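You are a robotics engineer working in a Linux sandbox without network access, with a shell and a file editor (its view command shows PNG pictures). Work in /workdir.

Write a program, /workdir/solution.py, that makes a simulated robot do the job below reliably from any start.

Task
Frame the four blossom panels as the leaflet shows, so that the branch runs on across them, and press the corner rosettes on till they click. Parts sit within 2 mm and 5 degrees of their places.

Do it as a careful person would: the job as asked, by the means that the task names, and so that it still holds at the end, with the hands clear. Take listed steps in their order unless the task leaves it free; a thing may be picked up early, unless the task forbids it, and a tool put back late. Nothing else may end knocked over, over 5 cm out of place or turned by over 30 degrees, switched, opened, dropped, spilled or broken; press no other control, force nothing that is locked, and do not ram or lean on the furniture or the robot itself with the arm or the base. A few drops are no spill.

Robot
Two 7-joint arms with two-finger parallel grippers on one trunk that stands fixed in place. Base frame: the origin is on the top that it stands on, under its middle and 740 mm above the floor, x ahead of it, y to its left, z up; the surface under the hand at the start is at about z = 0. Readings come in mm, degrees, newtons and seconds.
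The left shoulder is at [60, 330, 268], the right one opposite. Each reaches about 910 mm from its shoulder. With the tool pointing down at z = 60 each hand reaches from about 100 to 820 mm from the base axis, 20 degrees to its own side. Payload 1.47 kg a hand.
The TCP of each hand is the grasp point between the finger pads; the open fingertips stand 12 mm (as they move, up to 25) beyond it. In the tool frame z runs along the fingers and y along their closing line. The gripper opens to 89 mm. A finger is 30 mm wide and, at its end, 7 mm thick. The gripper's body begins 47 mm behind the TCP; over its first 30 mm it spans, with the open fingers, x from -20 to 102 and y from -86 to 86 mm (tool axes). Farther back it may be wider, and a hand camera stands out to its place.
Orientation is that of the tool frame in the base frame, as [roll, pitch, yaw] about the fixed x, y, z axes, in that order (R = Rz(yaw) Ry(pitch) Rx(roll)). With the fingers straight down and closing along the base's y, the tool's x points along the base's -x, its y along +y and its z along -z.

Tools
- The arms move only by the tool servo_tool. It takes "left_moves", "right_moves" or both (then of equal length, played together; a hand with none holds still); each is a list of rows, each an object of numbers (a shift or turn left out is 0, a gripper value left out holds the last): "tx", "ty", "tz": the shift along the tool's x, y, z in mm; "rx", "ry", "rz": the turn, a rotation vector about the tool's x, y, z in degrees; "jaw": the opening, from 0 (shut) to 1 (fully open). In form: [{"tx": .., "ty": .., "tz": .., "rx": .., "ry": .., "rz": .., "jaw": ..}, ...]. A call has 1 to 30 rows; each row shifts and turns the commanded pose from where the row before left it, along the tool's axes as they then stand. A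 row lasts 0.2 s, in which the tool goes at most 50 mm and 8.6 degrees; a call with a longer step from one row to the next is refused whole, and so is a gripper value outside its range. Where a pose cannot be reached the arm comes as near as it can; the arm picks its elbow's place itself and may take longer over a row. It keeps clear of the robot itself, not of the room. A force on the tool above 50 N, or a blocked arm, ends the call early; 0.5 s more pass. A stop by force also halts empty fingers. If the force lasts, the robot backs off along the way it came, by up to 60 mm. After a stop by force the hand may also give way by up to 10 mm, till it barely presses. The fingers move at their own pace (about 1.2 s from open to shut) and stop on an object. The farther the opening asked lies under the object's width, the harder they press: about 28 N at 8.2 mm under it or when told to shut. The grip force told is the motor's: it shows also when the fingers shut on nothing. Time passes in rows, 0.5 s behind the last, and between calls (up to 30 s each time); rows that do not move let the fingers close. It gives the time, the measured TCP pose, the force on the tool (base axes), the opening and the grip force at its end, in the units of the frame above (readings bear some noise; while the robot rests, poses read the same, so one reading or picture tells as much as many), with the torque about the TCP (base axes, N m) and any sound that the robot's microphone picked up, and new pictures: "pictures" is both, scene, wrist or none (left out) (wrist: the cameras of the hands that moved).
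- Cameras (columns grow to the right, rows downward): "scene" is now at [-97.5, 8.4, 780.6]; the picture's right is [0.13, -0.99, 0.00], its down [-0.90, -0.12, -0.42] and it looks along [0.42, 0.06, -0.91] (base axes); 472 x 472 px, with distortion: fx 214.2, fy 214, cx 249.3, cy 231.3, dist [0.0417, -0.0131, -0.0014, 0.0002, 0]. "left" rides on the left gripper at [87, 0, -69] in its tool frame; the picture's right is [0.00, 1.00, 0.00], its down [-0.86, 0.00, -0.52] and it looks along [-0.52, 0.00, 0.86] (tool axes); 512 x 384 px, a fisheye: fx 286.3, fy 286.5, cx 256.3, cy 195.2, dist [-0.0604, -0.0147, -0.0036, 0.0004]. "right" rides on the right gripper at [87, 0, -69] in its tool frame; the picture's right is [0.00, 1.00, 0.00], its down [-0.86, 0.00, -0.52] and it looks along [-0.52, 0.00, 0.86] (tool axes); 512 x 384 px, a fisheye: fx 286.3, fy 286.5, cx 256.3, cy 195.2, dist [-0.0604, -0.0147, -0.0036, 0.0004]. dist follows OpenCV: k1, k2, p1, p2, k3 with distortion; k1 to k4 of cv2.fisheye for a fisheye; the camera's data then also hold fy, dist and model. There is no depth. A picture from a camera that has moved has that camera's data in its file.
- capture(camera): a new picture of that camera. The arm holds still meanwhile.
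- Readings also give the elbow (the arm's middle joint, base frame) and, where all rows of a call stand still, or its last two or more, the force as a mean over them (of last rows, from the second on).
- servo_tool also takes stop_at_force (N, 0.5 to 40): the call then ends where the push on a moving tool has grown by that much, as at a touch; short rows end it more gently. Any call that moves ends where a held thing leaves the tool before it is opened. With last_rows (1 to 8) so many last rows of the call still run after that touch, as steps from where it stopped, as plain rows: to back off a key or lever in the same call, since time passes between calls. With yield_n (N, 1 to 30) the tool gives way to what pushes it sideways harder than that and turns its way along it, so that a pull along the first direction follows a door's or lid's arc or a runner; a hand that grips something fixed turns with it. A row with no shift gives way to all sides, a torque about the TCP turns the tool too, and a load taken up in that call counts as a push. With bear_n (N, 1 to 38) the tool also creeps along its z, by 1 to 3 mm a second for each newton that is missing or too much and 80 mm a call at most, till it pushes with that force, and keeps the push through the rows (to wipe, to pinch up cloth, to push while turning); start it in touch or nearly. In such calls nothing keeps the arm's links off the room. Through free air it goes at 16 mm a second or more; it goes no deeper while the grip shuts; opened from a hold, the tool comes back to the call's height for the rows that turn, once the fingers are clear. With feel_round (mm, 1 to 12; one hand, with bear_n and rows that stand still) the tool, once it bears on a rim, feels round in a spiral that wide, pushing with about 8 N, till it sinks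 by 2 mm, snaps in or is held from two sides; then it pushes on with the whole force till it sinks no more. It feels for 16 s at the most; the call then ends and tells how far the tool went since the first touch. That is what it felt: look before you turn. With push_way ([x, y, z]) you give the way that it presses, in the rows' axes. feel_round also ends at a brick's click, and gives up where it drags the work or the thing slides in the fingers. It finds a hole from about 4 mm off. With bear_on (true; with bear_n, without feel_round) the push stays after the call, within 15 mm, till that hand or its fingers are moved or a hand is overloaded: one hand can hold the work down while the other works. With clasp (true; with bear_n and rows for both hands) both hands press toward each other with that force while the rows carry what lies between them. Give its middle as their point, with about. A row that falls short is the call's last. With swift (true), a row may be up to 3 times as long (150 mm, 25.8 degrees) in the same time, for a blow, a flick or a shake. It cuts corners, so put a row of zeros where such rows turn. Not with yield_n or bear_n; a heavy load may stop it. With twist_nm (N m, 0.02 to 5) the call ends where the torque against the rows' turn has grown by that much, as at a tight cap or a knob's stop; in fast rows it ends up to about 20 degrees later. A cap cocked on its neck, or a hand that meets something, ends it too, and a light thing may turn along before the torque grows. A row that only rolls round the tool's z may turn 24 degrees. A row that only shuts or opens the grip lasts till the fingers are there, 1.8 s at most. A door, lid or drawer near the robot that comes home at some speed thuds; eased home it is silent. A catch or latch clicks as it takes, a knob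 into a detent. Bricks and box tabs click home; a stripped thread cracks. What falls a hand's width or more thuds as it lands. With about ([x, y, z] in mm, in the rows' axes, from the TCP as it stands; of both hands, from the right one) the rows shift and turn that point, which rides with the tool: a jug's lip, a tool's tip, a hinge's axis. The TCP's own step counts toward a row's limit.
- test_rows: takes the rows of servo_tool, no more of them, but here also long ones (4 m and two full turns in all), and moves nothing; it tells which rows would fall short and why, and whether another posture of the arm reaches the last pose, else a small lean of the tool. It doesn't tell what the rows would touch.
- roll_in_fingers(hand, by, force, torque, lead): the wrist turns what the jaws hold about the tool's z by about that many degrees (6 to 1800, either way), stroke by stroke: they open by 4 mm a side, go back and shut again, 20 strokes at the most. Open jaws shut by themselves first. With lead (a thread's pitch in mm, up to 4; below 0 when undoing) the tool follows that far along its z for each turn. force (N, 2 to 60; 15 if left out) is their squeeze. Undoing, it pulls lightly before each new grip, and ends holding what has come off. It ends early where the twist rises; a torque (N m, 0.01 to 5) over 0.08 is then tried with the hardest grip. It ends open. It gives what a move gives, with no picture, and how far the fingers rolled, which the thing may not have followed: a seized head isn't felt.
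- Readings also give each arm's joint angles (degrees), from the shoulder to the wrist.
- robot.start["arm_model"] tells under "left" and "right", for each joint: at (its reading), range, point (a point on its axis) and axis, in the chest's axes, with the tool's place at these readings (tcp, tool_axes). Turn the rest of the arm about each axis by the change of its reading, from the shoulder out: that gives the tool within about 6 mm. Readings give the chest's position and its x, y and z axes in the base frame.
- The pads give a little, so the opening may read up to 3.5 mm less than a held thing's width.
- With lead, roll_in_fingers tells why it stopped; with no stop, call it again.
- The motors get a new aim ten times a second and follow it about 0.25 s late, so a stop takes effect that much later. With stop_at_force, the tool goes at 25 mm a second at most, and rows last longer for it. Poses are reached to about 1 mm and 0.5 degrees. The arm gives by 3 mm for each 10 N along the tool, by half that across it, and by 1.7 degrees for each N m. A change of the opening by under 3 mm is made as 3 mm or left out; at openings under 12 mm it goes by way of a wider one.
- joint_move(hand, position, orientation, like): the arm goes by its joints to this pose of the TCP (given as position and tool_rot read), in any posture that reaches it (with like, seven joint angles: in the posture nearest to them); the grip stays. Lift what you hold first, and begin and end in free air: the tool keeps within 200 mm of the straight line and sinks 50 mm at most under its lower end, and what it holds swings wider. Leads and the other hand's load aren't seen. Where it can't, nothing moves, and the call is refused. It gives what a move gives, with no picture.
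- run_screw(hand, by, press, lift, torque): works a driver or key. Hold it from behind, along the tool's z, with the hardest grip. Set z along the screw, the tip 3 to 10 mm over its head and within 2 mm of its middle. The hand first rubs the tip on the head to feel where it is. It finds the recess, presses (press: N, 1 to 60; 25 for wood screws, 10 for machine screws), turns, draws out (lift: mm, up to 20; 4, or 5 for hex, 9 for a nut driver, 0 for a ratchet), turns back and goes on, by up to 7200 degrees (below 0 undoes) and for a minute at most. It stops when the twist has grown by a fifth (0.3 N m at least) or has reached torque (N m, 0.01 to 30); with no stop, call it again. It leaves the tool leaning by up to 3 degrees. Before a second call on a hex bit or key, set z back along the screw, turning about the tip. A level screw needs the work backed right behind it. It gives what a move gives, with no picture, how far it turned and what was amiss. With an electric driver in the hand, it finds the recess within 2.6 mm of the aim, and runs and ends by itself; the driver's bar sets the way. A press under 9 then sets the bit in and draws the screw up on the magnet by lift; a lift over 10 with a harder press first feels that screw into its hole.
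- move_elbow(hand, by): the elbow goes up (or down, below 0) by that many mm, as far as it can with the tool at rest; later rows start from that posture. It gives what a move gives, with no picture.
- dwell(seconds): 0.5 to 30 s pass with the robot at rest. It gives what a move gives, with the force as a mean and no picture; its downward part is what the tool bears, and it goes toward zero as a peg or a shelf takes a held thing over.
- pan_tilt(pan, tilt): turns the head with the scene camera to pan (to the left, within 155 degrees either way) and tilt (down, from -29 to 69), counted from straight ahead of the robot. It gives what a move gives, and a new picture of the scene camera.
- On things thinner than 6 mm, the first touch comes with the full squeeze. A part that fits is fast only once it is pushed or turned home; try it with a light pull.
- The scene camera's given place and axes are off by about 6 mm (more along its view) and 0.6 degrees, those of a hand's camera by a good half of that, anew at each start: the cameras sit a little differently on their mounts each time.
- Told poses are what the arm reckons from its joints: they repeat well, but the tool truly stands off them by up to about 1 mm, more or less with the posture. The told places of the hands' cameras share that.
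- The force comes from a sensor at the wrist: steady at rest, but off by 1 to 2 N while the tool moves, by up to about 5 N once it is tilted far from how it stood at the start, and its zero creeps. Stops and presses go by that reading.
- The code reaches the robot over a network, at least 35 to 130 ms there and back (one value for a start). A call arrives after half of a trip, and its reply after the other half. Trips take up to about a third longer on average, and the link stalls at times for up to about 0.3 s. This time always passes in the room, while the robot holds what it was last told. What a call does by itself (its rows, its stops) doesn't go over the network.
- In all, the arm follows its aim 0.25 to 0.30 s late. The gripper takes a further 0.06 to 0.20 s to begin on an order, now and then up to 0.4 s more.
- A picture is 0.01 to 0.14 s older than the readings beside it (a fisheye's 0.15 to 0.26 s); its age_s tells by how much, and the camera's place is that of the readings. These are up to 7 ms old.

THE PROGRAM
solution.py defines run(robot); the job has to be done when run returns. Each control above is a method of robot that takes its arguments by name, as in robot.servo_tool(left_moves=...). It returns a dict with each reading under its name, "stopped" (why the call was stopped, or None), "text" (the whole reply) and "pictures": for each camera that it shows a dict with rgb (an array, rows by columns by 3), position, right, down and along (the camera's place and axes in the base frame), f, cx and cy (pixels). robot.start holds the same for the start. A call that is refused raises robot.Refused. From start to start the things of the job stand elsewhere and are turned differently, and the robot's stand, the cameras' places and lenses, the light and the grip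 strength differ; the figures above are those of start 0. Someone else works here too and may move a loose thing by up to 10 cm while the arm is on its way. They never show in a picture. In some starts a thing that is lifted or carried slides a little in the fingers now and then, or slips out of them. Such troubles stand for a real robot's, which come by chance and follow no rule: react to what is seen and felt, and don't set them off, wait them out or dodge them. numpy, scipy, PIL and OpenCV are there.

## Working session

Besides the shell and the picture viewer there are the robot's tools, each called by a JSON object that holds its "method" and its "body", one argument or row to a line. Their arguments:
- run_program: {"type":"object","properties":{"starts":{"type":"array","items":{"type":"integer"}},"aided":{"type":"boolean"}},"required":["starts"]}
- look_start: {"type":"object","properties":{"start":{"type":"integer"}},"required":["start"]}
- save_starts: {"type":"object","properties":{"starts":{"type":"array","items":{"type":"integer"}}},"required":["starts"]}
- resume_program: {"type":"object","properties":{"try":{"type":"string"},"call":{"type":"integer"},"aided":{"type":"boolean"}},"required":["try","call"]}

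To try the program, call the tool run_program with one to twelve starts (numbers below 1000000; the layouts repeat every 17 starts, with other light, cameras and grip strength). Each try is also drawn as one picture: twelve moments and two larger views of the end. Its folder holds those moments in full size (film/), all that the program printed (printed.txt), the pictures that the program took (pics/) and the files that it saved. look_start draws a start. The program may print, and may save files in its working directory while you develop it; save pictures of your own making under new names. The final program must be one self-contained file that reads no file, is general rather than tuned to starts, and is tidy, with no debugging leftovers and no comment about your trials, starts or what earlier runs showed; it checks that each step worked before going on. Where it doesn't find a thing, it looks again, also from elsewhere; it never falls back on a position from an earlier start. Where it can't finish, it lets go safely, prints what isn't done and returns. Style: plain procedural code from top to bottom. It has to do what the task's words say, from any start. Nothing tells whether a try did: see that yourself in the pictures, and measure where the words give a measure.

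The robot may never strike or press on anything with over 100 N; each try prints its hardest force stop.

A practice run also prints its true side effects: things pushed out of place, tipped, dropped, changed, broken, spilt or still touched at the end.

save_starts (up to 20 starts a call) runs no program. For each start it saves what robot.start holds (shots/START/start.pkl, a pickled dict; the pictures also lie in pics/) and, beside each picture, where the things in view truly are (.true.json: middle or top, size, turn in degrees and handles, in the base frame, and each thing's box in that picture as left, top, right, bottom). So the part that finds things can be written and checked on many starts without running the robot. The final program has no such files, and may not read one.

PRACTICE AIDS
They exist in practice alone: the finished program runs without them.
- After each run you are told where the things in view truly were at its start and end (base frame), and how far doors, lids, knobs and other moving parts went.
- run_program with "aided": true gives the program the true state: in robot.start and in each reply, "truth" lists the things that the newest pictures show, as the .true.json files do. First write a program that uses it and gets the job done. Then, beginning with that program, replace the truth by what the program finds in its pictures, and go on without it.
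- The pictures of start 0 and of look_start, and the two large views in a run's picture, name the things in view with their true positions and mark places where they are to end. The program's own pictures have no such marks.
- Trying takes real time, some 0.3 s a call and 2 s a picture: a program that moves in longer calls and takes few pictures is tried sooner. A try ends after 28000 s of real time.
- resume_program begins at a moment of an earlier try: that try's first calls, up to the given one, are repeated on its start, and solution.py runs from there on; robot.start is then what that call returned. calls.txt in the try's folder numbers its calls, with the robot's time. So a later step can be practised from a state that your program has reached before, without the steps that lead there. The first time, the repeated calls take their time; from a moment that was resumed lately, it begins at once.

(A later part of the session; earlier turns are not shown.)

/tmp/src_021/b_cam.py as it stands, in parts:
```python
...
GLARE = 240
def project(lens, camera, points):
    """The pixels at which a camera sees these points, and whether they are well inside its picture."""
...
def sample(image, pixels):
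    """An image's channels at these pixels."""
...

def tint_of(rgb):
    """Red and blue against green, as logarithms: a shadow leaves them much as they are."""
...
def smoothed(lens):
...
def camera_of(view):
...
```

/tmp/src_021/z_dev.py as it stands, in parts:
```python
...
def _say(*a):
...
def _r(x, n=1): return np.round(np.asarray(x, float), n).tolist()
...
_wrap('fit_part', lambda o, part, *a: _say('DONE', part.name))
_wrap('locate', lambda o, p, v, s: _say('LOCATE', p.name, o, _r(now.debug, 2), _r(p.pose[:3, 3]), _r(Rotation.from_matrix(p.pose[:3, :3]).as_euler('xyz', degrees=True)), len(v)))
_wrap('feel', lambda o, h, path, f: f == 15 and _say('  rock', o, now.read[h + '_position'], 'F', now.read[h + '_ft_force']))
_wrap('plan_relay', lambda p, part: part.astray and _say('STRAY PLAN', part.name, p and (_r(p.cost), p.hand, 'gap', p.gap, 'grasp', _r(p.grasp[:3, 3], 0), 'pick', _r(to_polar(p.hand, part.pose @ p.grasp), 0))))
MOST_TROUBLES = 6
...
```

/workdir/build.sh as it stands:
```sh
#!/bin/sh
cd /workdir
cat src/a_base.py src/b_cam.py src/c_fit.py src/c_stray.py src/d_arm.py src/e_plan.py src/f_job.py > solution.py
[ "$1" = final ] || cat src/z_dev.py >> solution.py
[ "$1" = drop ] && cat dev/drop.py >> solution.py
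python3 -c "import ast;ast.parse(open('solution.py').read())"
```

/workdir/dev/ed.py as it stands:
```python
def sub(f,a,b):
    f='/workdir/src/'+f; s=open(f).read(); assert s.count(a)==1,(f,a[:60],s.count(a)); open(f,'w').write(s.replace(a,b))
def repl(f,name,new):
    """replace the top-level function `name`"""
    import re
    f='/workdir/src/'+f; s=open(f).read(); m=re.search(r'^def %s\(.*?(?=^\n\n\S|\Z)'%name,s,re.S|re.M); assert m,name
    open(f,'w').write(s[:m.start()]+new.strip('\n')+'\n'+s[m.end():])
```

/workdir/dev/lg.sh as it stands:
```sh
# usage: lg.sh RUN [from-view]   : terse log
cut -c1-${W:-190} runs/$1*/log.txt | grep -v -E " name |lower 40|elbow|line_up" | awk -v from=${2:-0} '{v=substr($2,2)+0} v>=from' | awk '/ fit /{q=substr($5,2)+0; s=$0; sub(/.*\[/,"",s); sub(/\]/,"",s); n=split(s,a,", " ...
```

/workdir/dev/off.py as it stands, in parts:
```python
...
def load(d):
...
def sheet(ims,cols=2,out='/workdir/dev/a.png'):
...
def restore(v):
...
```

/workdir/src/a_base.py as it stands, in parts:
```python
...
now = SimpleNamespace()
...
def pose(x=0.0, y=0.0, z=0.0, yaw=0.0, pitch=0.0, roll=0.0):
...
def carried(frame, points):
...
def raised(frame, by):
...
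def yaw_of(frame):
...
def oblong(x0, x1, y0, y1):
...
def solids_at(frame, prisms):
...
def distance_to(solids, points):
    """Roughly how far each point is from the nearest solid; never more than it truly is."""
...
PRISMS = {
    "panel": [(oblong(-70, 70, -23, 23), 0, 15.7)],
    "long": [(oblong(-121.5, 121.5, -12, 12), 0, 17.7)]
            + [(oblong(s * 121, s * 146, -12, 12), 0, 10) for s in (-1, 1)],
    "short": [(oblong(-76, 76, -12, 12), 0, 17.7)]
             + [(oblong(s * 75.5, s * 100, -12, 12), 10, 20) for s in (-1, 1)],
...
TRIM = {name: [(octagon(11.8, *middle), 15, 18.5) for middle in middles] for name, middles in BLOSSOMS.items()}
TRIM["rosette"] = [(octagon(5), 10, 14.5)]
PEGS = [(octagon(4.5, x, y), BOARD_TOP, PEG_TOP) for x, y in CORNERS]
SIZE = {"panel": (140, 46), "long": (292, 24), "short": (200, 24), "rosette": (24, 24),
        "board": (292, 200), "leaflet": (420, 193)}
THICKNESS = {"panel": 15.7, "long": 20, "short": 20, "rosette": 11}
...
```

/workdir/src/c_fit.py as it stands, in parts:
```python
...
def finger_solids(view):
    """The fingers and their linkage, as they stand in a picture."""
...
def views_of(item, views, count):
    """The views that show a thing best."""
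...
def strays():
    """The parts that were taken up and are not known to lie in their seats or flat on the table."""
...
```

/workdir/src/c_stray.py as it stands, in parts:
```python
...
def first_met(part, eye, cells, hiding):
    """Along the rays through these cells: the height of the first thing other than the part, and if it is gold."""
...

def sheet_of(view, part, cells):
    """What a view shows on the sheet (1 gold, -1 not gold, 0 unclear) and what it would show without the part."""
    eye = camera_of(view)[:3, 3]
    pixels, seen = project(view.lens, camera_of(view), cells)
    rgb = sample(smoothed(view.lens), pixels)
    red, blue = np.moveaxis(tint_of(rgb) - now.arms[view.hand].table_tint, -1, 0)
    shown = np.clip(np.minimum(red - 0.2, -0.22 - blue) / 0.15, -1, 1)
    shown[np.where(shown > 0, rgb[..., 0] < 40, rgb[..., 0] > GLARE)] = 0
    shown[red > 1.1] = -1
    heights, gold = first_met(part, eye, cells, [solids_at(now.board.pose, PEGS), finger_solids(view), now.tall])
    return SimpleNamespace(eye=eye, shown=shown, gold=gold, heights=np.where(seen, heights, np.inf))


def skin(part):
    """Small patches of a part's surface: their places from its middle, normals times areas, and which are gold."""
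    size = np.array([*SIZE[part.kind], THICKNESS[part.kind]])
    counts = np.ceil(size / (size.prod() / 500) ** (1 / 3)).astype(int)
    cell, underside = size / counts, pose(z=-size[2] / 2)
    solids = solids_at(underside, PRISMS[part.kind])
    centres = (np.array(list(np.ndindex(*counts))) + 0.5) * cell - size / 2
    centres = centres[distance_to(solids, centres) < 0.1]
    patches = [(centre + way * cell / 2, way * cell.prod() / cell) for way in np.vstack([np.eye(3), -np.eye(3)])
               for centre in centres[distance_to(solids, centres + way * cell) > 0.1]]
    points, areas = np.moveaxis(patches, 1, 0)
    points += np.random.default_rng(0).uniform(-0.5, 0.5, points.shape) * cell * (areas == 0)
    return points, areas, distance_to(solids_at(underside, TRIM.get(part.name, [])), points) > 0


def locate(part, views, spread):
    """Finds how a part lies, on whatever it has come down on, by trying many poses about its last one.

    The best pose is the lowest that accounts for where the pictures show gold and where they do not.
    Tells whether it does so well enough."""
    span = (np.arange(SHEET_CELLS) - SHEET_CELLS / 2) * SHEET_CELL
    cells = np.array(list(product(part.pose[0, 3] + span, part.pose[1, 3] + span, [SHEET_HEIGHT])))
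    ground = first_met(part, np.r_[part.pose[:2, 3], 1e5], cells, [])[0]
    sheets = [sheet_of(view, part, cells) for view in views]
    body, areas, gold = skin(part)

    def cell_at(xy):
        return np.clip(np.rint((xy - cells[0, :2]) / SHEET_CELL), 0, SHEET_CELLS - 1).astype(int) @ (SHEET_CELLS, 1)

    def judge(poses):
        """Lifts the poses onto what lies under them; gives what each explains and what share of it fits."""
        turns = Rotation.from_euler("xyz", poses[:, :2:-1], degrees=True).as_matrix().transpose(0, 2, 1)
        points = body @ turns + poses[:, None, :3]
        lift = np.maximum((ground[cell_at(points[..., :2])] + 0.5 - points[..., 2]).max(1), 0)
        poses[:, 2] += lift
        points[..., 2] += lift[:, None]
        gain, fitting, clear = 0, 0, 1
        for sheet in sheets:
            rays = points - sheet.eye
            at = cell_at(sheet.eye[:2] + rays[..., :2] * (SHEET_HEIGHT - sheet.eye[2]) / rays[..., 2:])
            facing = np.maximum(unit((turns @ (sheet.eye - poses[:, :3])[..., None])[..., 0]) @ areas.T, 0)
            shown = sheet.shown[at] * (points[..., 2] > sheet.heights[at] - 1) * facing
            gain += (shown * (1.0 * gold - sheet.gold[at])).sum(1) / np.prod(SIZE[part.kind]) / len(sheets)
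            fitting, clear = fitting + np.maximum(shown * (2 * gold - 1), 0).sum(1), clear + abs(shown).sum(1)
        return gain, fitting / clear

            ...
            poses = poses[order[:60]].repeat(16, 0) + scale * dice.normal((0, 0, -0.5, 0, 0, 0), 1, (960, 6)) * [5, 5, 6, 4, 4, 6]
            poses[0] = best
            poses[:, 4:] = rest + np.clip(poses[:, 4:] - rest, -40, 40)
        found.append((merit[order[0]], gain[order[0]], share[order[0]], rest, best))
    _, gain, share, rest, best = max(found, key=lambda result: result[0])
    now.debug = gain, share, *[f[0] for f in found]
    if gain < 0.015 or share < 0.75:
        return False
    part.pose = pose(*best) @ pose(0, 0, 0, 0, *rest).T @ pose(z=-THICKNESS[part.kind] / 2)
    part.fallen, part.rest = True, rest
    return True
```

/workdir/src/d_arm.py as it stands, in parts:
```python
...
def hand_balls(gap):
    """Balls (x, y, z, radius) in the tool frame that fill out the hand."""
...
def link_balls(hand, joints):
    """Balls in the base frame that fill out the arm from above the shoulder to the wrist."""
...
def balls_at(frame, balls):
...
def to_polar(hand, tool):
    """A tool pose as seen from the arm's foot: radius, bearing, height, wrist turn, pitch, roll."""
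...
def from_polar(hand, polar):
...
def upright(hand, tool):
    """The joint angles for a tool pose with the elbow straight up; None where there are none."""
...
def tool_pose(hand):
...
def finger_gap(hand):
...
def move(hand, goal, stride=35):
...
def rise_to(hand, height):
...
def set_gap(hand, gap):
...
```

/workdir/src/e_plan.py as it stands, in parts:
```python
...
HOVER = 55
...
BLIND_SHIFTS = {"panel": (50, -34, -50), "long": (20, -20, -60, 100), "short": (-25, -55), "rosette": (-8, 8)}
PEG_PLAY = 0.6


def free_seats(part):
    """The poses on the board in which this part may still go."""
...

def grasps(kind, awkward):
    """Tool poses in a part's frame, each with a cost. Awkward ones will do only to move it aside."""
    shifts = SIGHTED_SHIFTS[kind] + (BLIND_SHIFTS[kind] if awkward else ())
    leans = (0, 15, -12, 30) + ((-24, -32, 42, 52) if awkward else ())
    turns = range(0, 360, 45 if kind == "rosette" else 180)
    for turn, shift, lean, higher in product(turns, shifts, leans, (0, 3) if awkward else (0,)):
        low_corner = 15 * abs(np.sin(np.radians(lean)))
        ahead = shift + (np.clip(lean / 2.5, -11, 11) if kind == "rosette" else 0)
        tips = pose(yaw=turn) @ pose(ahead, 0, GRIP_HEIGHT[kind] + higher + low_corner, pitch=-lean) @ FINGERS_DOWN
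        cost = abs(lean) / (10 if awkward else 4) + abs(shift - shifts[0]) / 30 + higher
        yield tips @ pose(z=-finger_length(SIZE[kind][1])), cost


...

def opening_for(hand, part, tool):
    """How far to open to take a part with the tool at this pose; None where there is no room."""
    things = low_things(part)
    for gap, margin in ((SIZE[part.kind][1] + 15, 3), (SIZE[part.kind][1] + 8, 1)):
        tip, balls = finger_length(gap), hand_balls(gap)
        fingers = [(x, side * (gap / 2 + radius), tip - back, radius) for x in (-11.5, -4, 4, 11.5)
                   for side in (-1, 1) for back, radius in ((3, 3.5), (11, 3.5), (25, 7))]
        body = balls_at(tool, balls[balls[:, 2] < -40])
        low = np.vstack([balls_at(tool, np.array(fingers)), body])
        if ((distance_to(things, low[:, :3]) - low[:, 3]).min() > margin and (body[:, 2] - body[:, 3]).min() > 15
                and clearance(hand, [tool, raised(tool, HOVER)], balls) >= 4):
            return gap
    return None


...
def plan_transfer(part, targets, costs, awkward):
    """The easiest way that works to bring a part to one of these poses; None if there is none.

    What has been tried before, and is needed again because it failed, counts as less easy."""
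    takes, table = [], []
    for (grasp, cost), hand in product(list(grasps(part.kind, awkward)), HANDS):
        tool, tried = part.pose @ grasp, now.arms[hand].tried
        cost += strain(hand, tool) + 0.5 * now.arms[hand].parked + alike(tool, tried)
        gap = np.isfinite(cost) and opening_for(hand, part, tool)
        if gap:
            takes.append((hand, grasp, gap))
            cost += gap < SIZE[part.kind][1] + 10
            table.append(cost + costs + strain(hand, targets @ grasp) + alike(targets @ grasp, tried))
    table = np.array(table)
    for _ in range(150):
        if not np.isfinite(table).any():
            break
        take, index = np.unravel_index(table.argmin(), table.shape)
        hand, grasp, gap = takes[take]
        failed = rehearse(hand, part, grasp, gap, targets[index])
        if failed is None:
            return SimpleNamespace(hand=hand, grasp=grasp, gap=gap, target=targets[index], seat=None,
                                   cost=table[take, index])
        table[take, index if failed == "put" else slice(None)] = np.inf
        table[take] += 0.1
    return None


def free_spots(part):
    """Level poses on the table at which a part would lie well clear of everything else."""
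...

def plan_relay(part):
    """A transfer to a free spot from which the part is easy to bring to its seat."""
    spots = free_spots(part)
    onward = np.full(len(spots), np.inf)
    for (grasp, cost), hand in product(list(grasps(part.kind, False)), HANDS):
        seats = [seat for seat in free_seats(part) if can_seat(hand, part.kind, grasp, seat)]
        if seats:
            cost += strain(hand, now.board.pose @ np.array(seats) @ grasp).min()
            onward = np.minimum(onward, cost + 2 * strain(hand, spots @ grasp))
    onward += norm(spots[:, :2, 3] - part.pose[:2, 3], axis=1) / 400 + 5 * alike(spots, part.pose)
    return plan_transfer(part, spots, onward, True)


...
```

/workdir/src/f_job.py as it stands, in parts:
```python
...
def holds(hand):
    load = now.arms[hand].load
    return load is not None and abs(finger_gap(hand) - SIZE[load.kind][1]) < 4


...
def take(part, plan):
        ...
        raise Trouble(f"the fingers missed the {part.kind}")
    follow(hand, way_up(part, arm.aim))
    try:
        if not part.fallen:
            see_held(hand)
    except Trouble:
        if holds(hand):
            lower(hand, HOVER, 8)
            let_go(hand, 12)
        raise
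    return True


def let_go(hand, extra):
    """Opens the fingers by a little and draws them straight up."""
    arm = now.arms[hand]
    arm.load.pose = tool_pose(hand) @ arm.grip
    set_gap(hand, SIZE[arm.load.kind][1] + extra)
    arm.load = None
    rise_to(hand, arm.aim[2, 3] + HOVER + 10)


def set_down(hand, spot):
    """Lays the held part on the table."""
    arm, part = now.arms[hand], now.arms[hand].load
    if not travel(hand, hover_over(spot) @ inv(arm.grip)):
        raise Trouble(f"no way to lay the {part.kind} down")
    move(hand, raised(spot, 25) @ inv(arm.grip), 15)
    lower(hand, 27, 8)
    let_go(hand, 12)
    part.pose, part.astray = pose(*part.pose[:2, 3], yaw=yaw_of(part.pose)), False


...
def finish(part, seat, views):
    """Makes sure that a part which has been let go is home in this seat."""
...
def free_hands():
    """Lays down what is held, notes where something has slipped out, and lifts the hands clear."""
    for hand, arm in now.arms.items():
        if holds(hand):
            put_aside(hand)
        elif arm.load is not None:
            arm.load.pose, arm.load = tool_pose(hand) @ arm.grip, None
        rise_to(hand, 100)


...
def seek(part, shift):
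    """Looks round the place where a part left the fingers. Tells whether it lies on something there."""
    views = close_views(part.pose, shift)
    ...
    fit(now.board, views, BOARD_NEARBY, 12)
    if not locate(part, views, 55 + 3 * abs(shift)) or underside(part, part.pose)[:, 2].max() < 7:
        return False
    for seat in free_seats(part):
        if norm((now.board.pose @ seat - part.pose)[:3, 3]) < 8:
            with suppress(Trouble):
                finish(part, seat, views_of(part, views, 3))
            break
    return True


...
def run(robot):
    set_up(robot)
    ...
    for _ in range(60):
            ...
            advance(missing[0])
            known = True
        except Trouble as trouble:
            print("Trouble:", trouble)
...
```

```bash
cd /workdir && export PYTHONPATH=dev:$PYTHONPATH OMP_NUM_THREADS=1; python3 - <<'E'
from ed import *
repl('c_stray.py','sheet_of','''
def sheet_of(view, part, cells):
    """What a view shows on the sheet, and what it would show without the part.

    `shown` is 1 for gold, -1 for any other colour and 0 where that is unclear; `striped` is likewise."""
    eye, picture = camera_of(view)[:3, 3], smoothed(view.lens)
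    pixels, seen = project(view.lens, camera_of(view), cells)
    rgb = sample(picture, pixels)
    red, blue = np.moveaxis(tint_of(rgb) - now.arms[view.hand].table_tint, -1, 0)
    shown = np.clip(np.minimum(red - 0.2, -0.22 - blue) / 0.15, -1, 1)
    shown[np.where(shown > 0, rgb[..., 0] < 40, rgb[..., 0] > GLARE)] = 0
    shown[red > 1.1] = -1
    light = np.log(picture + 10)
    ripple = cv2.GaussianBlur(abs(light - cv2.GaussianBlur(light, (0, 0), 1.5)), (0, 0), 1.5)
    striped = np.minimum(sample(ripple, pixels)[..., 0] / 0.011 - 1, 1)
    heights, gold = first_met(part, eye, cells, [solids_at(now.board.pose, PEGS), finger_solids(view), now.tall])
    return SimpleNamespace(eye=eye, shown=shown, striped=striped, gold=gold, heights=np.where(seen, heights, np.inf))
''')
repl('c_stray.py','skin','''
def skin(part):
    """Small patches of a part's surface: their places from its middle, and their normals times their areas."""
    size = np.array([*SIZE[part.kind], THICKNESS[part.kind]])
    counts = np.ceil(size / (size.prod() / 500) ** (1 / 3)).astype(int)
    cell, solids = size / counts, solids_at(pose(z=-size[2] / 2), PRISMS[part.kind])
    centres = (np.array(list(np.ndindex(*counts))) + 0.5) * cell - size / 2
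    centres = centres[distance_to(solids, centres) < 0.1]
    patches = [(centre + way * cell / 2, way * cell.prod() / cell) for way in np.vstack([np.eye(3), -np.eye(3)])
               for centre in centres[distance_to(solids, centres + way * cell) > 0.1]]
    points, areas = np.moveaxis(patches, 1, 0)
    return points + np.random.default_rng(0).uniform(-0.5, 0.5, points.shape) * cell * (areas == 0), areas
''')
sub('c_stray.py','''    body, areas, gold = skin(part)
''','''    body, areas = skin(part)
    underside = pose(z=-THICKNESS[part.kind] / 2)
    gold = distance_to(solids_at(underside, TRIM.get(part.name, [])), body) > 0
    fluted = distance_to(solids_at(underside, FLUTES.get(part.kind, [])), body) < 0
''')
sub('c_stray.py','''            gain += (shown * (1.0 * gold - sheet.gold[at])).sum(1) / np.prod''','''            weight = (1.0 * gold - sheet.gold[at]) * (1 + 0.5 * fluted * sheet.striped[at])
            gain += (shown * weight).sum(1) / np.prod''')
sub('c_stray.py',"@ pose(z=-THICKNESS[part.kind] / 2)\n    part.fallen","@ underside\n    part.fallen")
sub('a_base.py','''PEGS = [''','''FLUTES = {"long": [(oblong(-115, 115, -8, 8), 15, 21)], "short": [(oblong(-70, 70, -8, 8), 15, 21)]}
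PEGS = [''')
E
./build.sh final; (python3 dev/loc.py long_019 long_020_120 long_020_122 > /tmp/l1.txt 2>&1 &  python3 dev/loc.py long_020_127 short > /tmp/l2.txt 2>&1; wait); cat /tmp/l1.txt /tmp/l2.txt | cut -c1-150
```

```text
long_019_117_056 ok [1.19 0.97 1.18 0.86 0.86 0.89] 19s err [ 1. -1.  1.] tilt 0 true 0 z0 0 
long_020_120_102 ok [0.8  0.94 0.79 0.77 0.77 0.76] 19s err [-1.  0.  0.] tilt 4 true 99 z0 -1 <<<
long_020_120_108 ok [0.88 0.98 0.77 0.85 0.83 0.77] 18s err [-1. -0.  1.] tilt 94 true 98 z0 -1 
long_020_120_114 ok [0.84 0.97 0.74 0.82 0.8  0.75] 19s err [-0.  0.  1.] tilt 90 true 98 z0 -1 
long_020_120_120 ok [0.86 0.98 0.74 0.83 0.81 0.75] 19s err [0. 0. 2.] tilt 91 true 99 z0 -1 
long_020_120_126 ok [1.12 0.97 1.1  0.93 0.93 0.84] 21s err [ 0.  0. -2.] tilt 7 true 33 z0 0 
long_020_120_141 ok [1.08 0.97 1.06 0.9  0.89 0.84] 22s err [ 2.  3. -1.] tilt 6 true 14 z0 0 
long_020_122_080 ok [0.85 0.98 0.83 0.72 0.71 0.68] 21s err [ 4. -0. -3.] tilt 4 true 37 z0 24 
long_020_122_086 ok [0.51 0.98 0.43 0.48 0.47 0.44] 20s err [ 4. -0.  1.] tilt 90 true 90 z0 28 
long_020_122_092 ok [0.6  0.98 0.5  0.56 0.55 0.52] 19s err [-0.  2.  0.] tilt 87 true 89 z0 24 
long_020_122_098 ok [1.19 0.96 1.17 0.95 0.94 0.89] 19s err [-0. -2.  2.] tilt 1 true 7 z0 7 
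long_020_122_105 ok [1.16 0.97 1.16 0.85 0.84 0.88] 16s err [ 2. -0.  1.] tilt 0 true 0 z0 0 
long_020_122_129 ok [1.2  0.98 1.19 0.83 0.82 0.87] 17s err [1. 0. 1.] tilt 0 true 0 z0 0 
long_020_127_143 ok [0.49 0.97 0.4  0.45 0.44 0.42] 20s err [1. 3. 1.] tilt 88 true 90 z0 28 
long_020_127_149 ok [0.65 0.98 0.63 0.46 0.46 0.48] 19s err [-0. -1.  1.] tilt 1 true 0 z0 28 
long_020_127_164 ok [1.08 0.98 0.97 1.   1.   0.87] 19s err [ 0.  1. -1.] tilt 60 true 66 z0 0 
long_020_127_170 ok [0.97 0.98 0.84 0.87 0.87 0.93] 18s err [-0.  1. -1.] tilt 171 true 170 z0 -2 
long_020_127_205 ok [0.87 0.98 0.73 0.78 0.77 0.85] 19s err [0. 0. 2.] tilt 180 true 180 z0 12 
short_019_113_077 ok [0.52 0.95 0.52 0.4  0.41 0.38] 10s err [ 1. -2.  1.] tilt 0 true 0 z0 0 
short_019_113_080 ok [1.02 0.95 1.01 0.86 0.83 0.77] 10s err [ 0. -1.  1.] tilt 1 true 0 z0 0 
short_019_113_083 ok [0.83 0.96 0.82 0.7  0.69 0.62] 11s err [1. 1. 1.] tilt 1 true 0 z0 0 
short_020_120_156 ok [0.6  0.98 0.57 0.45 0.43 0.47] 20s err [ 0.  1. -0.] tilt 3 true 3 z0 23 
short_020_120_171 ok [0.32 0.98 0.3  0.18 0.18 0.21] 18s err [-3. -1.  2.] tilt 3 true 3 z0 24 
short_020_120_178 ok [0.3  0.98 0.28 0.16 0.17 0.18] 17s err [-0. -0.  0.] tilt 2 true 3 z0 24 
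short_020_122_164 ok [0.91 0.95 0.88 0.85 0.76 0.79] 17s err [-1. -2. -3.] tilt 17 true 47 z0 -7 
short_020_127_223 ok [0.92 0.96 0.89 0.68 0.67 0.74] 17s err [-2.  0. -0.] tilt 10 true 11 z0 7 
short_020_127_248 ok [0.64 0.99 0.61 0.47 0.46 0.5 ] 15s err [-1.  0.  0.] tilt 3 true 3 z0 27 
```

```bash
cd /workdir && export PYTHONPATH=dev:$PYTHONPATH OMP_NUM_THREADS=1; python3 - <<'E'
from ed import *
sub('e_plan.py','''PEG_PLAY = 0.6
''','''PEG_PLAY = 0.6
# How far a tumbled part has to be turned back for it to tip onto its next side.
TIPPING = {"panel": 120, "long": 57, "short": 57, "rosette": 72}
''')
sub('e_plan.py','''def grasps(kind, awkward):
    """Tool poses in a part's frame, each with a cost. Awkward ones will do only to move it aside."""
    shifts =''','''def grasps(part, awkward):
    """Tool poses in a part's frame, each with a cost. Awkward ones will do only to move it aside."""
    kind = part.kind
    shifts =''')
sub('e_plan.py','45 if kind == "rosette" else 180)','45 if kind == "rosette" and not any(part.rest) else 180)')
sub('e_plan.py','list(grasps(part.kind, awkward))','list(grasps(part, awkward))')
sub('e_plan.py','list(grasps(part.kind, False))','list(grasps(part, False))')
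sub('e_plan.py','''def opening_for(hand, part, tool):''','''def body_height(tool, gap):
    """How high the lowest point of the gripper's body is."""
    balls = hand_balls(gap)
    body = balls_at(tool, balls[balls[:, 2] < -40])
    return (body[:, 2] - body[:, 3]).min()


def opening_for(hand, part, tool):''')
sub('e_plan.py','''        body = balls_at(tool, balls[balls[:, 2] < -40])
        low = np.vstack([balls_at(tool, np.array(fingers)), body])
        if ((distance_to(things, low[:, :3]) - low[:, 3]).min() > margin and (body[:, 2] - body[:, 3]).min() > 15''','''        low = balls_at(tool, np.vstack([fingers, balls[balls[:, 2] < -40]]))
        if ((distance_to(things, low[:, :3]) - low[:, 3]).min() > margin and body_height(tool, gap) > 15''')
sub('e_plan.py','''        if gap:
            takes''','''        if gap and body_height(targets[0] @ grasp, gap) > 3:
            takes''')
sub('e_plan.py','''def plan_relay(part):
    """A transfer to a free spot from which the part is easy to bring to its seat."""
    spots = free_spots(part)
''','''def tipped(part):
    """How a part is let go over a spot: level if it is upright, else turned back far enough to tip over."""
    if not any(part.rest):
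        return np.eye(4)
    turn = pose(0, 0, 0, 0, *-np.clip(part.rest, -TIPPING[part.kind], TIPPING[part.kind]))
    lowest = carried(turn @ pose(0, 0, 0, 0, *part.rest), skin(part)[0])[:, 2].min()
    return raised(turn, 8 - lowest) @ pose(z=-THICKNESS[part.kind] / 2)


def plan_relay(part):
    """A transfer to a free spot from which the part is easy to bring to its seat."""
    spots = free_spots(part)
''')
sub('e_plan.py','plan_transfer(part, spots, onward, True)','plan_transfer(part, spots @ tipped(part), onward, True)')
sub('f_job.py','''    return load is not None and abs(finger_gap(hand) - SIZE[load.kind][1]) < 4''','''    return load is not None and abs(finger_gap(hand) - SIZE[load.kind][1]) < (9 if load.fallen else 4)''')
repl('f_job.py','let_go','''
def let_go(hand, extra):
    """Opens the fingers by a little and draws them straight up; from under a tumbled part, back first."""
    arm = now.arms[hand]
    part, arm.load = arm.load, None
    part.pose = tool_pose(hand) @ arm.grip
    set_gap(hand, SIZE[part.kind][1] + extra)
    if any(part.rest):
        move(hand, arm.aim @ pose(z=-30), 10)
    rise_to(hand, arm.aim[2, 3] + HOVER + 10)
''')
sub('f_job.py','''    """Lays the held part on the table."""''','''    """Lays the held part on the table. One that had fallen has to be looked at again."""''')
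sub('f_job.py','yaw=yaw_of(part.pose)), False','yaw=yaw_of(part.pose)), part.fallen')
sub('f_job.py','''            arm.load.pose, arm.load = tool_pose(hand) @ arm.grip, None
''','''            let_go(hand, 12)
''')
sub('f_job.py','''    """Looks round the place where a part left the fingers. Tells whether it lies on something there."""''','''    """Looks round the place where a part left the fingers. Tells whether it lies tumbled or on something."""''')
sub('f_job.py','''    if not locate(part, views, 55 + 3 * abs(shift)) or underside(part, part.pose)[:, 2].max() < 7:
        return False
    for seat in free_seats(part):
        if norm((now.board.pose @ seat - part.pose)[:3, 3]) < 8:
            with suppress(Trouble):
                finish(part, seat, views_of(part, views, 3))
            break
    return True''','''    if not locate(part, views, 55 + 3 * abs(shift)):
        return False
    seats = [seat for seat in free_seats(part) if norm((now.board.pose @ seat - part.pose)[:3, 3]) < 8]
    if seats and not any(part.rest):
        with suppress(Trouble):
            finish(part, seats[0], views_of(part, views, 3))
    return any(part.rest) or underside(part, part.pose)[:, 2].max() > 7''')
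sub('f_job.py','''            known = True
''','''            known = not strays()
''')
sub('z_dev.py',"_say('LOCATE', p.name, o,","_say('LOCATE', p.name, o, p.rest,")
sub('z_dev.py',"'pick', _r(to_polar(p.hand, part.pose @ p.grasp), 0))))","'pick', _r(to_polar(p.hand, part.pose @ p.grasp), 0), 'put', _r(to_polar(p.hand, p.target @ p.grasp), 0))))")
E
cat dev/all.sh; ./build.sh; sh dev/all.sh | grep -E "cpu|Error|REDO|Trouble"
```

```text
(python3 dev/sim.py 0 1 2 3 4 5 6 7 8 > /tmp/a.txt 2>&1 &  python3 dev/sim.py 9 10 11 12 13 14 15 16 > /tmp/b.txt 2>&1; wait); cat /tmp/a.txt /tmp/b.txt
0 (10, 6) cpu 4 sim 467 bad 0 
1 (10, 6) cpu 3 sim 460 bad 0 
2 (10, 6) cpu 8 sim 467 bad 0 
3 (10, 6) cpu 2 sim 470 bad 0 
4 (10, 6) cpu 7 sim 500 bad 0 
5 (10, 6) cpu 7 sim 495 bad 0 
6 (10, 6) cpu 3 sim 477 bad 0 
7 (10, 6) cpu 3 sim 487 bad 0 
8 (10, 6) cpu 3 sim 510 bad 0 
9 (9, 6) cpu 3 sim 472 bad 0 
10 (7, 6) cpu 7 sim 470 bad 0 
11 (10, 6) cpu 7 sim 548 bad 0 
12 (10, 6) cpu 3 sim 448 bad 0 
13 (10, 6) cpu 3 sim 463 bad 0 
14 (7, 6) cpu 5 sim 458 bad 0 
15 (10, 6) cpu 2 sim 448 bad 0 
16 (10, 6) cpu 4 sim 522 bad 0 
```

```bash
cd /workdir && export PYTHONPATH=dev:$PYTHONPATH; python3 - <<'E'
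from ed import *
sub('e_plan.py','if gap and body_height(targets[0] @ grasp, gap) > 3:','if gap and len(targets) and body_height(targets[0] @ grasp, gap) > 3:')
E
./build.sh
```

```text
(no output)
```

{"method": "run_program", "body": {
  "starts": [113,121,130],
  "aided": true
}}

```text
start 113: the program ran to its end; ended at 777 s after 579 calls; force stops 0; side effects: none; picture: runs/022_start113/film.png
truly, at the start (base frame, mm): frame back board middle [330.0, -33.0, 20.0], turned -93.0 degrees; white blossom panel middle [472.0, -386.0, 9.0], turned -98.0 degrees; pink blossom panel middle [100.0, -189.0, 9.0], turned 105.0 degrees; red blossom panel middle [381.0, -273.0, 9.0], turned -83.0 degrees; blue blossom panel middle [195.0, -329.0, 9.0], turned -66.0 degrees; long gilt moulding middle [340.0, 150.0, 10.0], turned 0.0 degrees; short gilt moulding middle [343.0, 260.0, 10.0], turned 0.0 degrees; long gilt moulding middle [341.0, 205.0, 10.0], turned 5.0 degrees; short gilt moulding middle [139.0, 351.0, 10.0], turned 87.0 degrees; corner rosette middle [393.0, -490.0, 8.0], turned 53.0 degrees; corner rosette middle [306.0, -396.0, 8.0], turned 119.0 degrees; corner rosette middle [625.0, -423.0, 8.0], turned -172.0 degrees; corner rosette middle [530.0, -289.0, 8.0], turned -41.0 degrees; leaflet middle [610.0, -34.0, 133.0], turned -88.0 degrees
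truly, at the end (base frame, mm): frame back board middle [331.0, -33.0, 20.0], turned -93.0 degrees; white blossom panel middle [336.0, 59.0, 18.0], turned -93.0 degrees; pink blossom panel middle [332.0, -3.0, 18.0], turned -93.0 degrees; red blossom panel middle [330.0, -65.0, 18.0], turned -93.0 degrees; blue blossom panel middle [325.0, -126.0, 18.0], turned -93.0 degrees; long gilt moulding middle [243.0, -29.0, 22.0], turned 87.0 degrees; short gilt moulding middle [325.0, -167.0, 22.0], turned -2.0 degrees; long gilt moulding middle [419.0, -37.0, 22.0], turned 87.0 degrees; short gilt moulding middle [337.0, 100.0, 22.0], turned 177.0 degrees; corner rosette middle [425.0, 97.0, 40.0], turned 133.0 degrees; corner rosette middle [249.0, 105.0, 40.0], turned 178.0 degrees; corner rosette middle [237.0, -163.0, 40.0], turned 178.0 degrees; corner rosette middle [413.0, -171.0, 40.0], turned 43.0 degrees
  777 v97 END cpu 36 {'panel': 4, 'long': 2, 'short': 2, 'rosette': 4}

start 121: the program ran to its end; ended at 1410 s after 882 calls; force stops 0; side effects: none; picture: runs/022_start121/film.png
truly, at the start (base frame, mm): frame back board middle [341.0, 110.0, 20.0], turned 26.0 degrees; white blossom panel middle [394.0, -420.0, 9.0], turned -143.0 degrees; pink blossom panel middle [253.0, -101.0, 9.0], turned -87.0 degrees; red blossom panel middle [559.0, -193.0, 9.0], turned 75.0 degrees; blue blossom panel middle [349.0, -191.0, 9.0], turned -100.0 degrees; long gilt moulding middle [338.0, 309.0, 10.0], turned 2.0 degrees; short gilt moulding middle [380.0, 416.0, 10.0], turned 0.0 degrees; long gilt moulding middle [409.0, 369.0, 10.0], turned -1.0 degrees; short gilt moulding middle [409.0, 509.0, 10.0], turned -179.0 degrees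; corner rosette middle [224.0, -221.0, 8.0], turned 158.0 degrees; corner rosette middle [360.0, -281.0, 8.0], turned -87.0 degrees; corner rosette middle [139.0, -256.0, 8.0], turned 124.0 degrees; corner rosette middle [526.0, -298.0, 8.0], turned 87.0 degrees; leaflet middle [659.0, 88.0, 133.0], turned -92.0 degrees
truly, at the end (base frame, mm): frame back board middle [340.0, 109.0, 20.0], turned 26.0 degrees; white blossom panel middle [424.0, 150.0, 18.0], turned -154.0 degrees; pink blossom panel middle [368.0, 123.0, 18.0], turned -154.0 degrees; red blossom panel middle [312.0, 95.0, 18.0], turned -154.0 degrees; blue blossom panel middle [255.0, 70.0, 18.0], turned -154.0 degrees; long gilt moulding middle [379.0, 30.0, 22.0], turned 26.0 degrees; short gilt moulding middle [460.0, 168.0, 22.0], turned -64.0 degrees; long gilt moulding middle [301.0, 188.0, 22.0], turned 26.0 degrees; short gilt moulding middle [220.0, 50.0, 22.0], turned 116.0 degrees; corner rosette middle [258.0, -29.0, 40.0], turned -155.0 degrees; corner rosette middle [360.0, -281.0, 8.0], turned -87.0 degrees; corner rosette middle [405.0, -46.0, 8.0], turned 108.0 degrees; corner rosette middle [526.0, -298.0, 8.0], turned 87.0 degrees
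Trouble: stopped in row 1 (right hand): the held thing left the tool; the commanded pose is now the measured one
Trouble: the fingers missed the short
Trouble: stopped in row 4 (left hand): the held thing left the tool; the commanded pose is now the measured one
Trouble: stopped in row 4 (left hand): the arm was blocked (forearm on something outside); the commanded pose is now the measured one
Trouble: stopped in row 7 (left hand): the held thing left the tool; the commanded pose is now the measured one
Trouble: no rosette found that a hand can take
Trouble: stopped in row 10 (left hand): the arm was blocked (forearm on something outside); the commanded pose is now the measured one
Not done: 3 of 4 rosette parts are not in place.
 1410 v149 END cpu 151 {'panel': 4, 'long': 2, 'short': 2, 'rosette': 1}

start 130: the program ran to its end; ended at 1181 s after 881 calls; force stops 0; side effects: none; picture: runs/022_start130/film.png
truly, at the start (base frame, mm): frame back board middle [330.0, -33.0, 20.0], turned -93.0 degrees; white blossom panel middle [472.0, -386.0, 9.0], turned -98.0 degrees; pink blossom panel middle [100.0, -189.0, 9.0], turned 105.0 degrees; red blossom panel middle [381.0, -273.0, 9.0], turned -83.0 degrees; blue blossom panel middle [195.0, -329.0, 9.0], turned -66.0 degrees; long gilt moulding middle [340.0, 150.0, 10.0], turned 0.0 degrees; short gilt moulding middle [343.0, 260.0, 10.0], turned 0.0 degrees; long gilt moulding middle [341.0, 205.0, 10.0], turned 5.0 degrees; short gilt moulding middle [139.0, 351.0, 10.0], turned 87.0 degrees; corner rosette middle [393.0, -490.0, 8.0], turned 53.0 degrees; corner rosette middle [306.0, -396.0, 8.0], turned 119.0 degrees; corner rosette middle [625.0, -423.0, 8.0], turned -172.0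 degrees; corner rosette middle [530.0, -289.0, 8.0], turned -41.0 degrees; leaflet middle [610.0, -34.0, 133.0], turned -88.0 degrees
truly, at the end (base frame, mm): frame back board middle [332.0, -35.0, 20.0], turned -91.0 degrees; white blossom panel middle [333.0, 57.0, 18.0], turned -91.0 degrees; pink blossom panel middle [332.0, -5.0, 18.0], turned -91.0 degrees; red blossom panel middle [332.0, -67.0, 18.0], turned -91.0 degrees; blue blossom panel middle [327.0, -128.0, 18.0], turned -91.0 degrees; long gilt moulding middle [243.0, -34.0, 22.0], turned 89.0 degrees; short gilt moulding middle [329.0, -169.0, 22.0], turned 179.0 degrees; long gilt moulding middle [420.0, -37.0, 22.0], turned 89.0 degrees; short gilt moulding middle [334.0, 99.0, 22.0], turned 179.0 degrees; corner rosette middle [418.0, -171.0, 40.0], turned 90.0 degrees; corner rosette middle [422.0, 97.0, 40.0], turned 178.0 degrees; corner rosette middle [242.0, -168.0, 40.0], turned -91.0 degrees; corner rosette middle [246.0, 100.0, 40.0], turned 43.0 degrees
Trouble: the short will not go in
Trouble: the fingers missed the rosette
 1181 v156 END cpu 79 {'panel': 4, 'long': 2, 'short': 2, 'rosette': 4}
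```

```bash
cd /workdir && sh dev/lg.sh 022_start121 | grep -v -E "TEST|fit rosette|line_up|off_seat" | cut -c1-260 | grep -A70 "DONE rosette" | head -90
```

```text
  827 v115 DONE rosette
  827 v115 PLAN rosette [139.0, -258.0] ('relay', 3.7, 'left', 'gap', 39, 'shift', 2.0, 'pick', [593.0, -82.0, 31.0, 99.0, 32.0], 'put', [493.0, -82.0, 31.0, 82.0, 32.0])
  833 v115   no travel left [593.0, -82.0, 86.0, 99.0, 32.0, 0.0]
  833 v115 PLAN rosette [139.0, -258.0] ('relay', 4.4, 'left', 'gap', 39, 'shift', 2.0, 'pick', [592.0, -82.0, 31.0, 144.0, 32.0], 'put', [531.0, -79.0, 31.0, 124.0, 32.0])
  853 v116   grip left
  864 v117   lower 27.0 True [165.9, -191.0, 30.0] F [-0.3, 0.2, 1.0] 
  866 v117 PLAN rosette [164.0, -193.0] ('direct', 3.1, 'left', 'gap', 39, 'shift', 0.0, 'pick', [533.0, -79.0, 30.0, 79.0, 12.0], 'put', [371.0, -13.0, 61.0, 16.0, 12.0])
  881 v118   grip left
  886 v119   !! left stopped in row 4 (left hand): the held thing left the tool; the commanded pose is now the measured one None [275.1, -117.5, 88.7] 16
  886 v119 TROUBLE stopped in row 4 (left hand): the held thing left the tool; the commanded pose is now the measured one
  940 v125 LOCATE rosette True (160, 0) [0.88, 0.97, 0.77, 0.69, 0.85] [285.8, -227.9, 3.1] [-4.4, 2.8, 135.9] 6
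  963 v125 STRAY PLAN rosette (2.1, 'left', 'gap', 39, 'grasp', [0.0, 0.0, 27.0], 'pick', [601.0, -68.0, 30.0, -156.0, 3.0, -4.0], 'put', [542.0, -67.0, 27.0, -22.0, -72.0, -0.0])
 1031 v131 LOCATE rosette True (160, 0) [0.92, 0.97, 0.8, 0.81, 0.9] [286.3, -227.4, 3.3] [0.5, -0.0, 0.9] 6
 1054 v131 STRAY PLAN rosette (1.1, 'left', 'gap', 39, 'grasp', [0.0, 0.0, 27.0], 'pick', [602.0, -68.0, 31.0, 69.0, -0.0, 0.0], 'put', [557.0, -64.0, 27.0, -25.0, -72.0, -0.0])
 1081 v131   grip left
 1093 v131   !! left stopped in row 4 (left hand): the arm was blocked (forearm on something outside); the commanded pose is now the measured one None [303.9, -171.8, 61.4] 4
 1093 v131 TROUBLE stopped in row 4 (left hand): the arm was blocked (forearm on something outside); the commanded pose is now the measured one
 1109 v131   lower 27.0 True [303.8, -156.1, 29.1] F [-0.2, 0.4, 1.0] 
 1163 v137 LOCATE rosette True (160, 0) [0.73, 0.94, 0.63, 0.64, 0.71] [303.2, -155.5, 3.3] [-0.4, -0.4, 40.3] 6
 1184 v137 STRAY PLAN rosette (0.9, 'left', 'gap', 39, 'grasp', [0.0, 0.0, 27.0], 'pick', [543.0, -63.0, 30.0, 104.0, -0.0, -0.0], 'put', [525.0, -62.0, 27.0, -27.0, -72.0, -0.0])
 1209 v137   grip left
 1215 v137   !! left stopped in row 7 (left hand): the held thing left the tool; the commanded pose is now the measured one thud [303.6, -149.0, 379.7] 19
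 1215 v137 TROUBLE stopped in row 7 (left hand): the held thing left the tool; the commanded pose is now the measured one
 1271 v143 LOCATE rosette True (160, 0) [0.59, 1.0, 0.5, 0.5, 0.56] [571.2, -88.1, 31.8] [-0.0, -7.8, 12.6] 6
 1271 v143 STRAY PLAN rosette None
 1271 v143 STRAY PLAN rosette None
 1271 v143 TROUBLE no rosette found that a hand can take
 1286 v143   no travel right [565.0, 25.0, 140.0, -110.0, 0.0, -0.0]
 1294 v144   no travel right [565.0, 25.0, 140.0, 0.0, 0.0, -0.0]
 1299 v145   no travel right [565.0, 25.0, 140.0, 110.0, 0.0, -0.0]
 1327 v147   no travel left [620.0, -39.0, 140.0, 0.0, 0.0, -0.0]
 1340 v149 LOCATE rosette True (160, 0) [0.88, 0.96, 0.76, 0.8, 0.86] [513.0, -87.8, 3.6] [-0.8, -3.2, -45.3] 6
 1340 v149 STRAY PLAN rosette (0.8, 'left', 'gap', 39, 'grasp', [8.0, 0.0, 27.0], 'pick', [623.0, -43.0, 31.0, -3.0, -3.0, -1.0], 'put', [551.0, -46.0, 34.0, -44.0, -72.0, -0.0])
 1372 v149   grip left
 1382 v149   !! left stopped in row 10 (left hand): the arm was blocked (forearm on something outside); the commanded pose is now the measured one None [443.5, -70.6, 62.8] 19
 1382 v149 TROUBLE stopped in row 10 (left hand): the arm was blocked (forearm on something outside); the commanded pose is now the measured one
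 1395 v149   lower 27.0 True [411.7, -55.9, 29.6] F [-0.3, 0.3, 1.6] 
 1410 v149 END cpu 151 {'panel': 4, 'long': 2, 'short': 2, 'rosette': 1}
```

View /workdir/runs/022_start121/film.png

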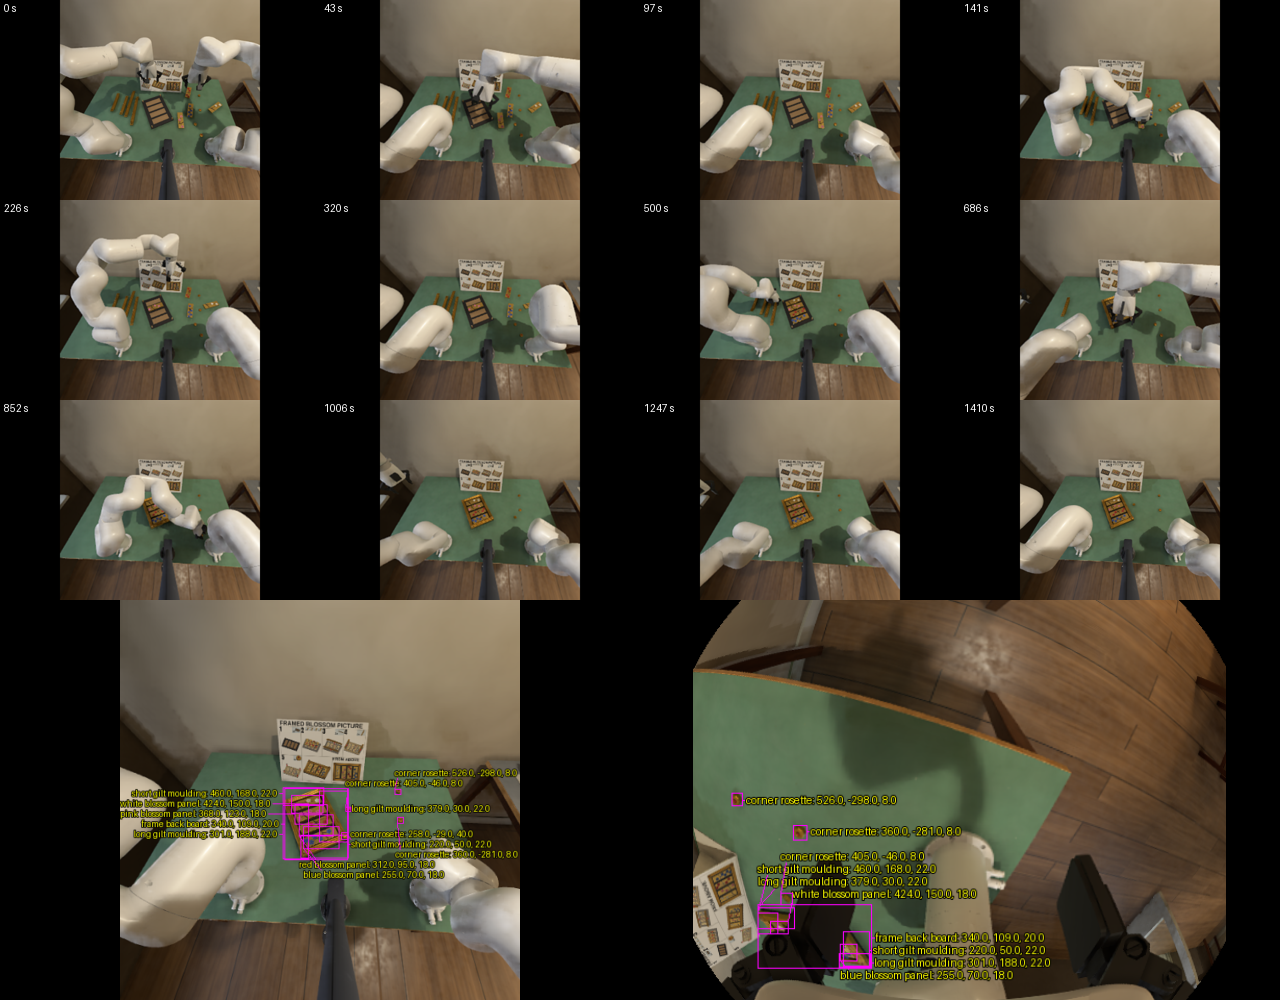

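```bash
cd /workdir && export PYTHONPATH=dev:$PYTHONPATH; ./build.sh final; python3 - <<'E'
from off import *
V=load('runs/022_start121')
v=V[131]; restore(v); now.read=v.read
for pol in ([557,-64,61,-25,-72,0],[557,-64,30,-25,-52,0],[557,-64,30,-25,-42,0],[400,-64,30,-25,-42,0],[123,50,40,-142,-42,0],[557,-64,30,90,-42,0],[500,-30,30,0,0,57],[500,-30,30,90,0,57],[500,-30,30,90,0,-57],[600,-30,30,0,-30,0]):
    t=from_polar('left',pol); q=upright('left',t)
    if q is None: print(pol,None); continue
    b=link_balls('left',q); print(pol,q.round(),(b[:,2]-b[:,3]).round(), b[-2].round())
E
```

```text
[557, -64, 61, -25, -72, 0] [  52.   27.    0.  134.  138.   57. -167.] [374. 426. 366. 316. 267. 207. 148.  57.] [283.  41. 208.  60.]
[557, -64, 30, -25, -52, 0] [  59.   27.    0.  126.  130.   31. -154.] [374. 425. 371. 327. 283. 229. 176.  72.] [268. -19. 236.  60.]
[557, -64, 30, -25, -42, 0] [  63.   27.    0.  122.  115.   19. -136.] [374. 425. 374. 333. 292. 241. 190.  91.] [249. -47. 250.  60.]
[400, -64, 30, -25, -42, 0] [  60.    7.    0.  152.  131.   25. -156.] [407. 472. 413. 365. 317. 258. 200.  91.] [203.  83. 260.  60.]
[123, 50, 40, -142, -42, 0] None
[557, -64, 30, 90, -42, 0] [ 78.  41.   0.  97. -47.  63. 134.] [338. 374. 333. 302. 271. 230. 189.  91.] [ 167. -177.  249.   60.]
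[500, -30, 30, 0, 0, 57] [ 51.  41.   0. 105. -55.  74.  56.] [339. 376. 328. 290. 253. 205. 158.  62.] [370. -48. 218.  60.]
[500, -30, 30, 90, 0, 57] None
[500, -30, 30, 90, 0, -57] [ 30.  42.   0. 148.  -0. -67.  90.] [336. 371. 301. 241. 181. 111.  41.  62.] [278. 204. 101.  60.]
[600, -30, 30, 0, -30, 0] [ 30.  32.   0. 124.   0.  -6.  -0.] [362. 407. 351. 305. 258. 202. 146. 110.] [416. 125. 206.  60.]
```

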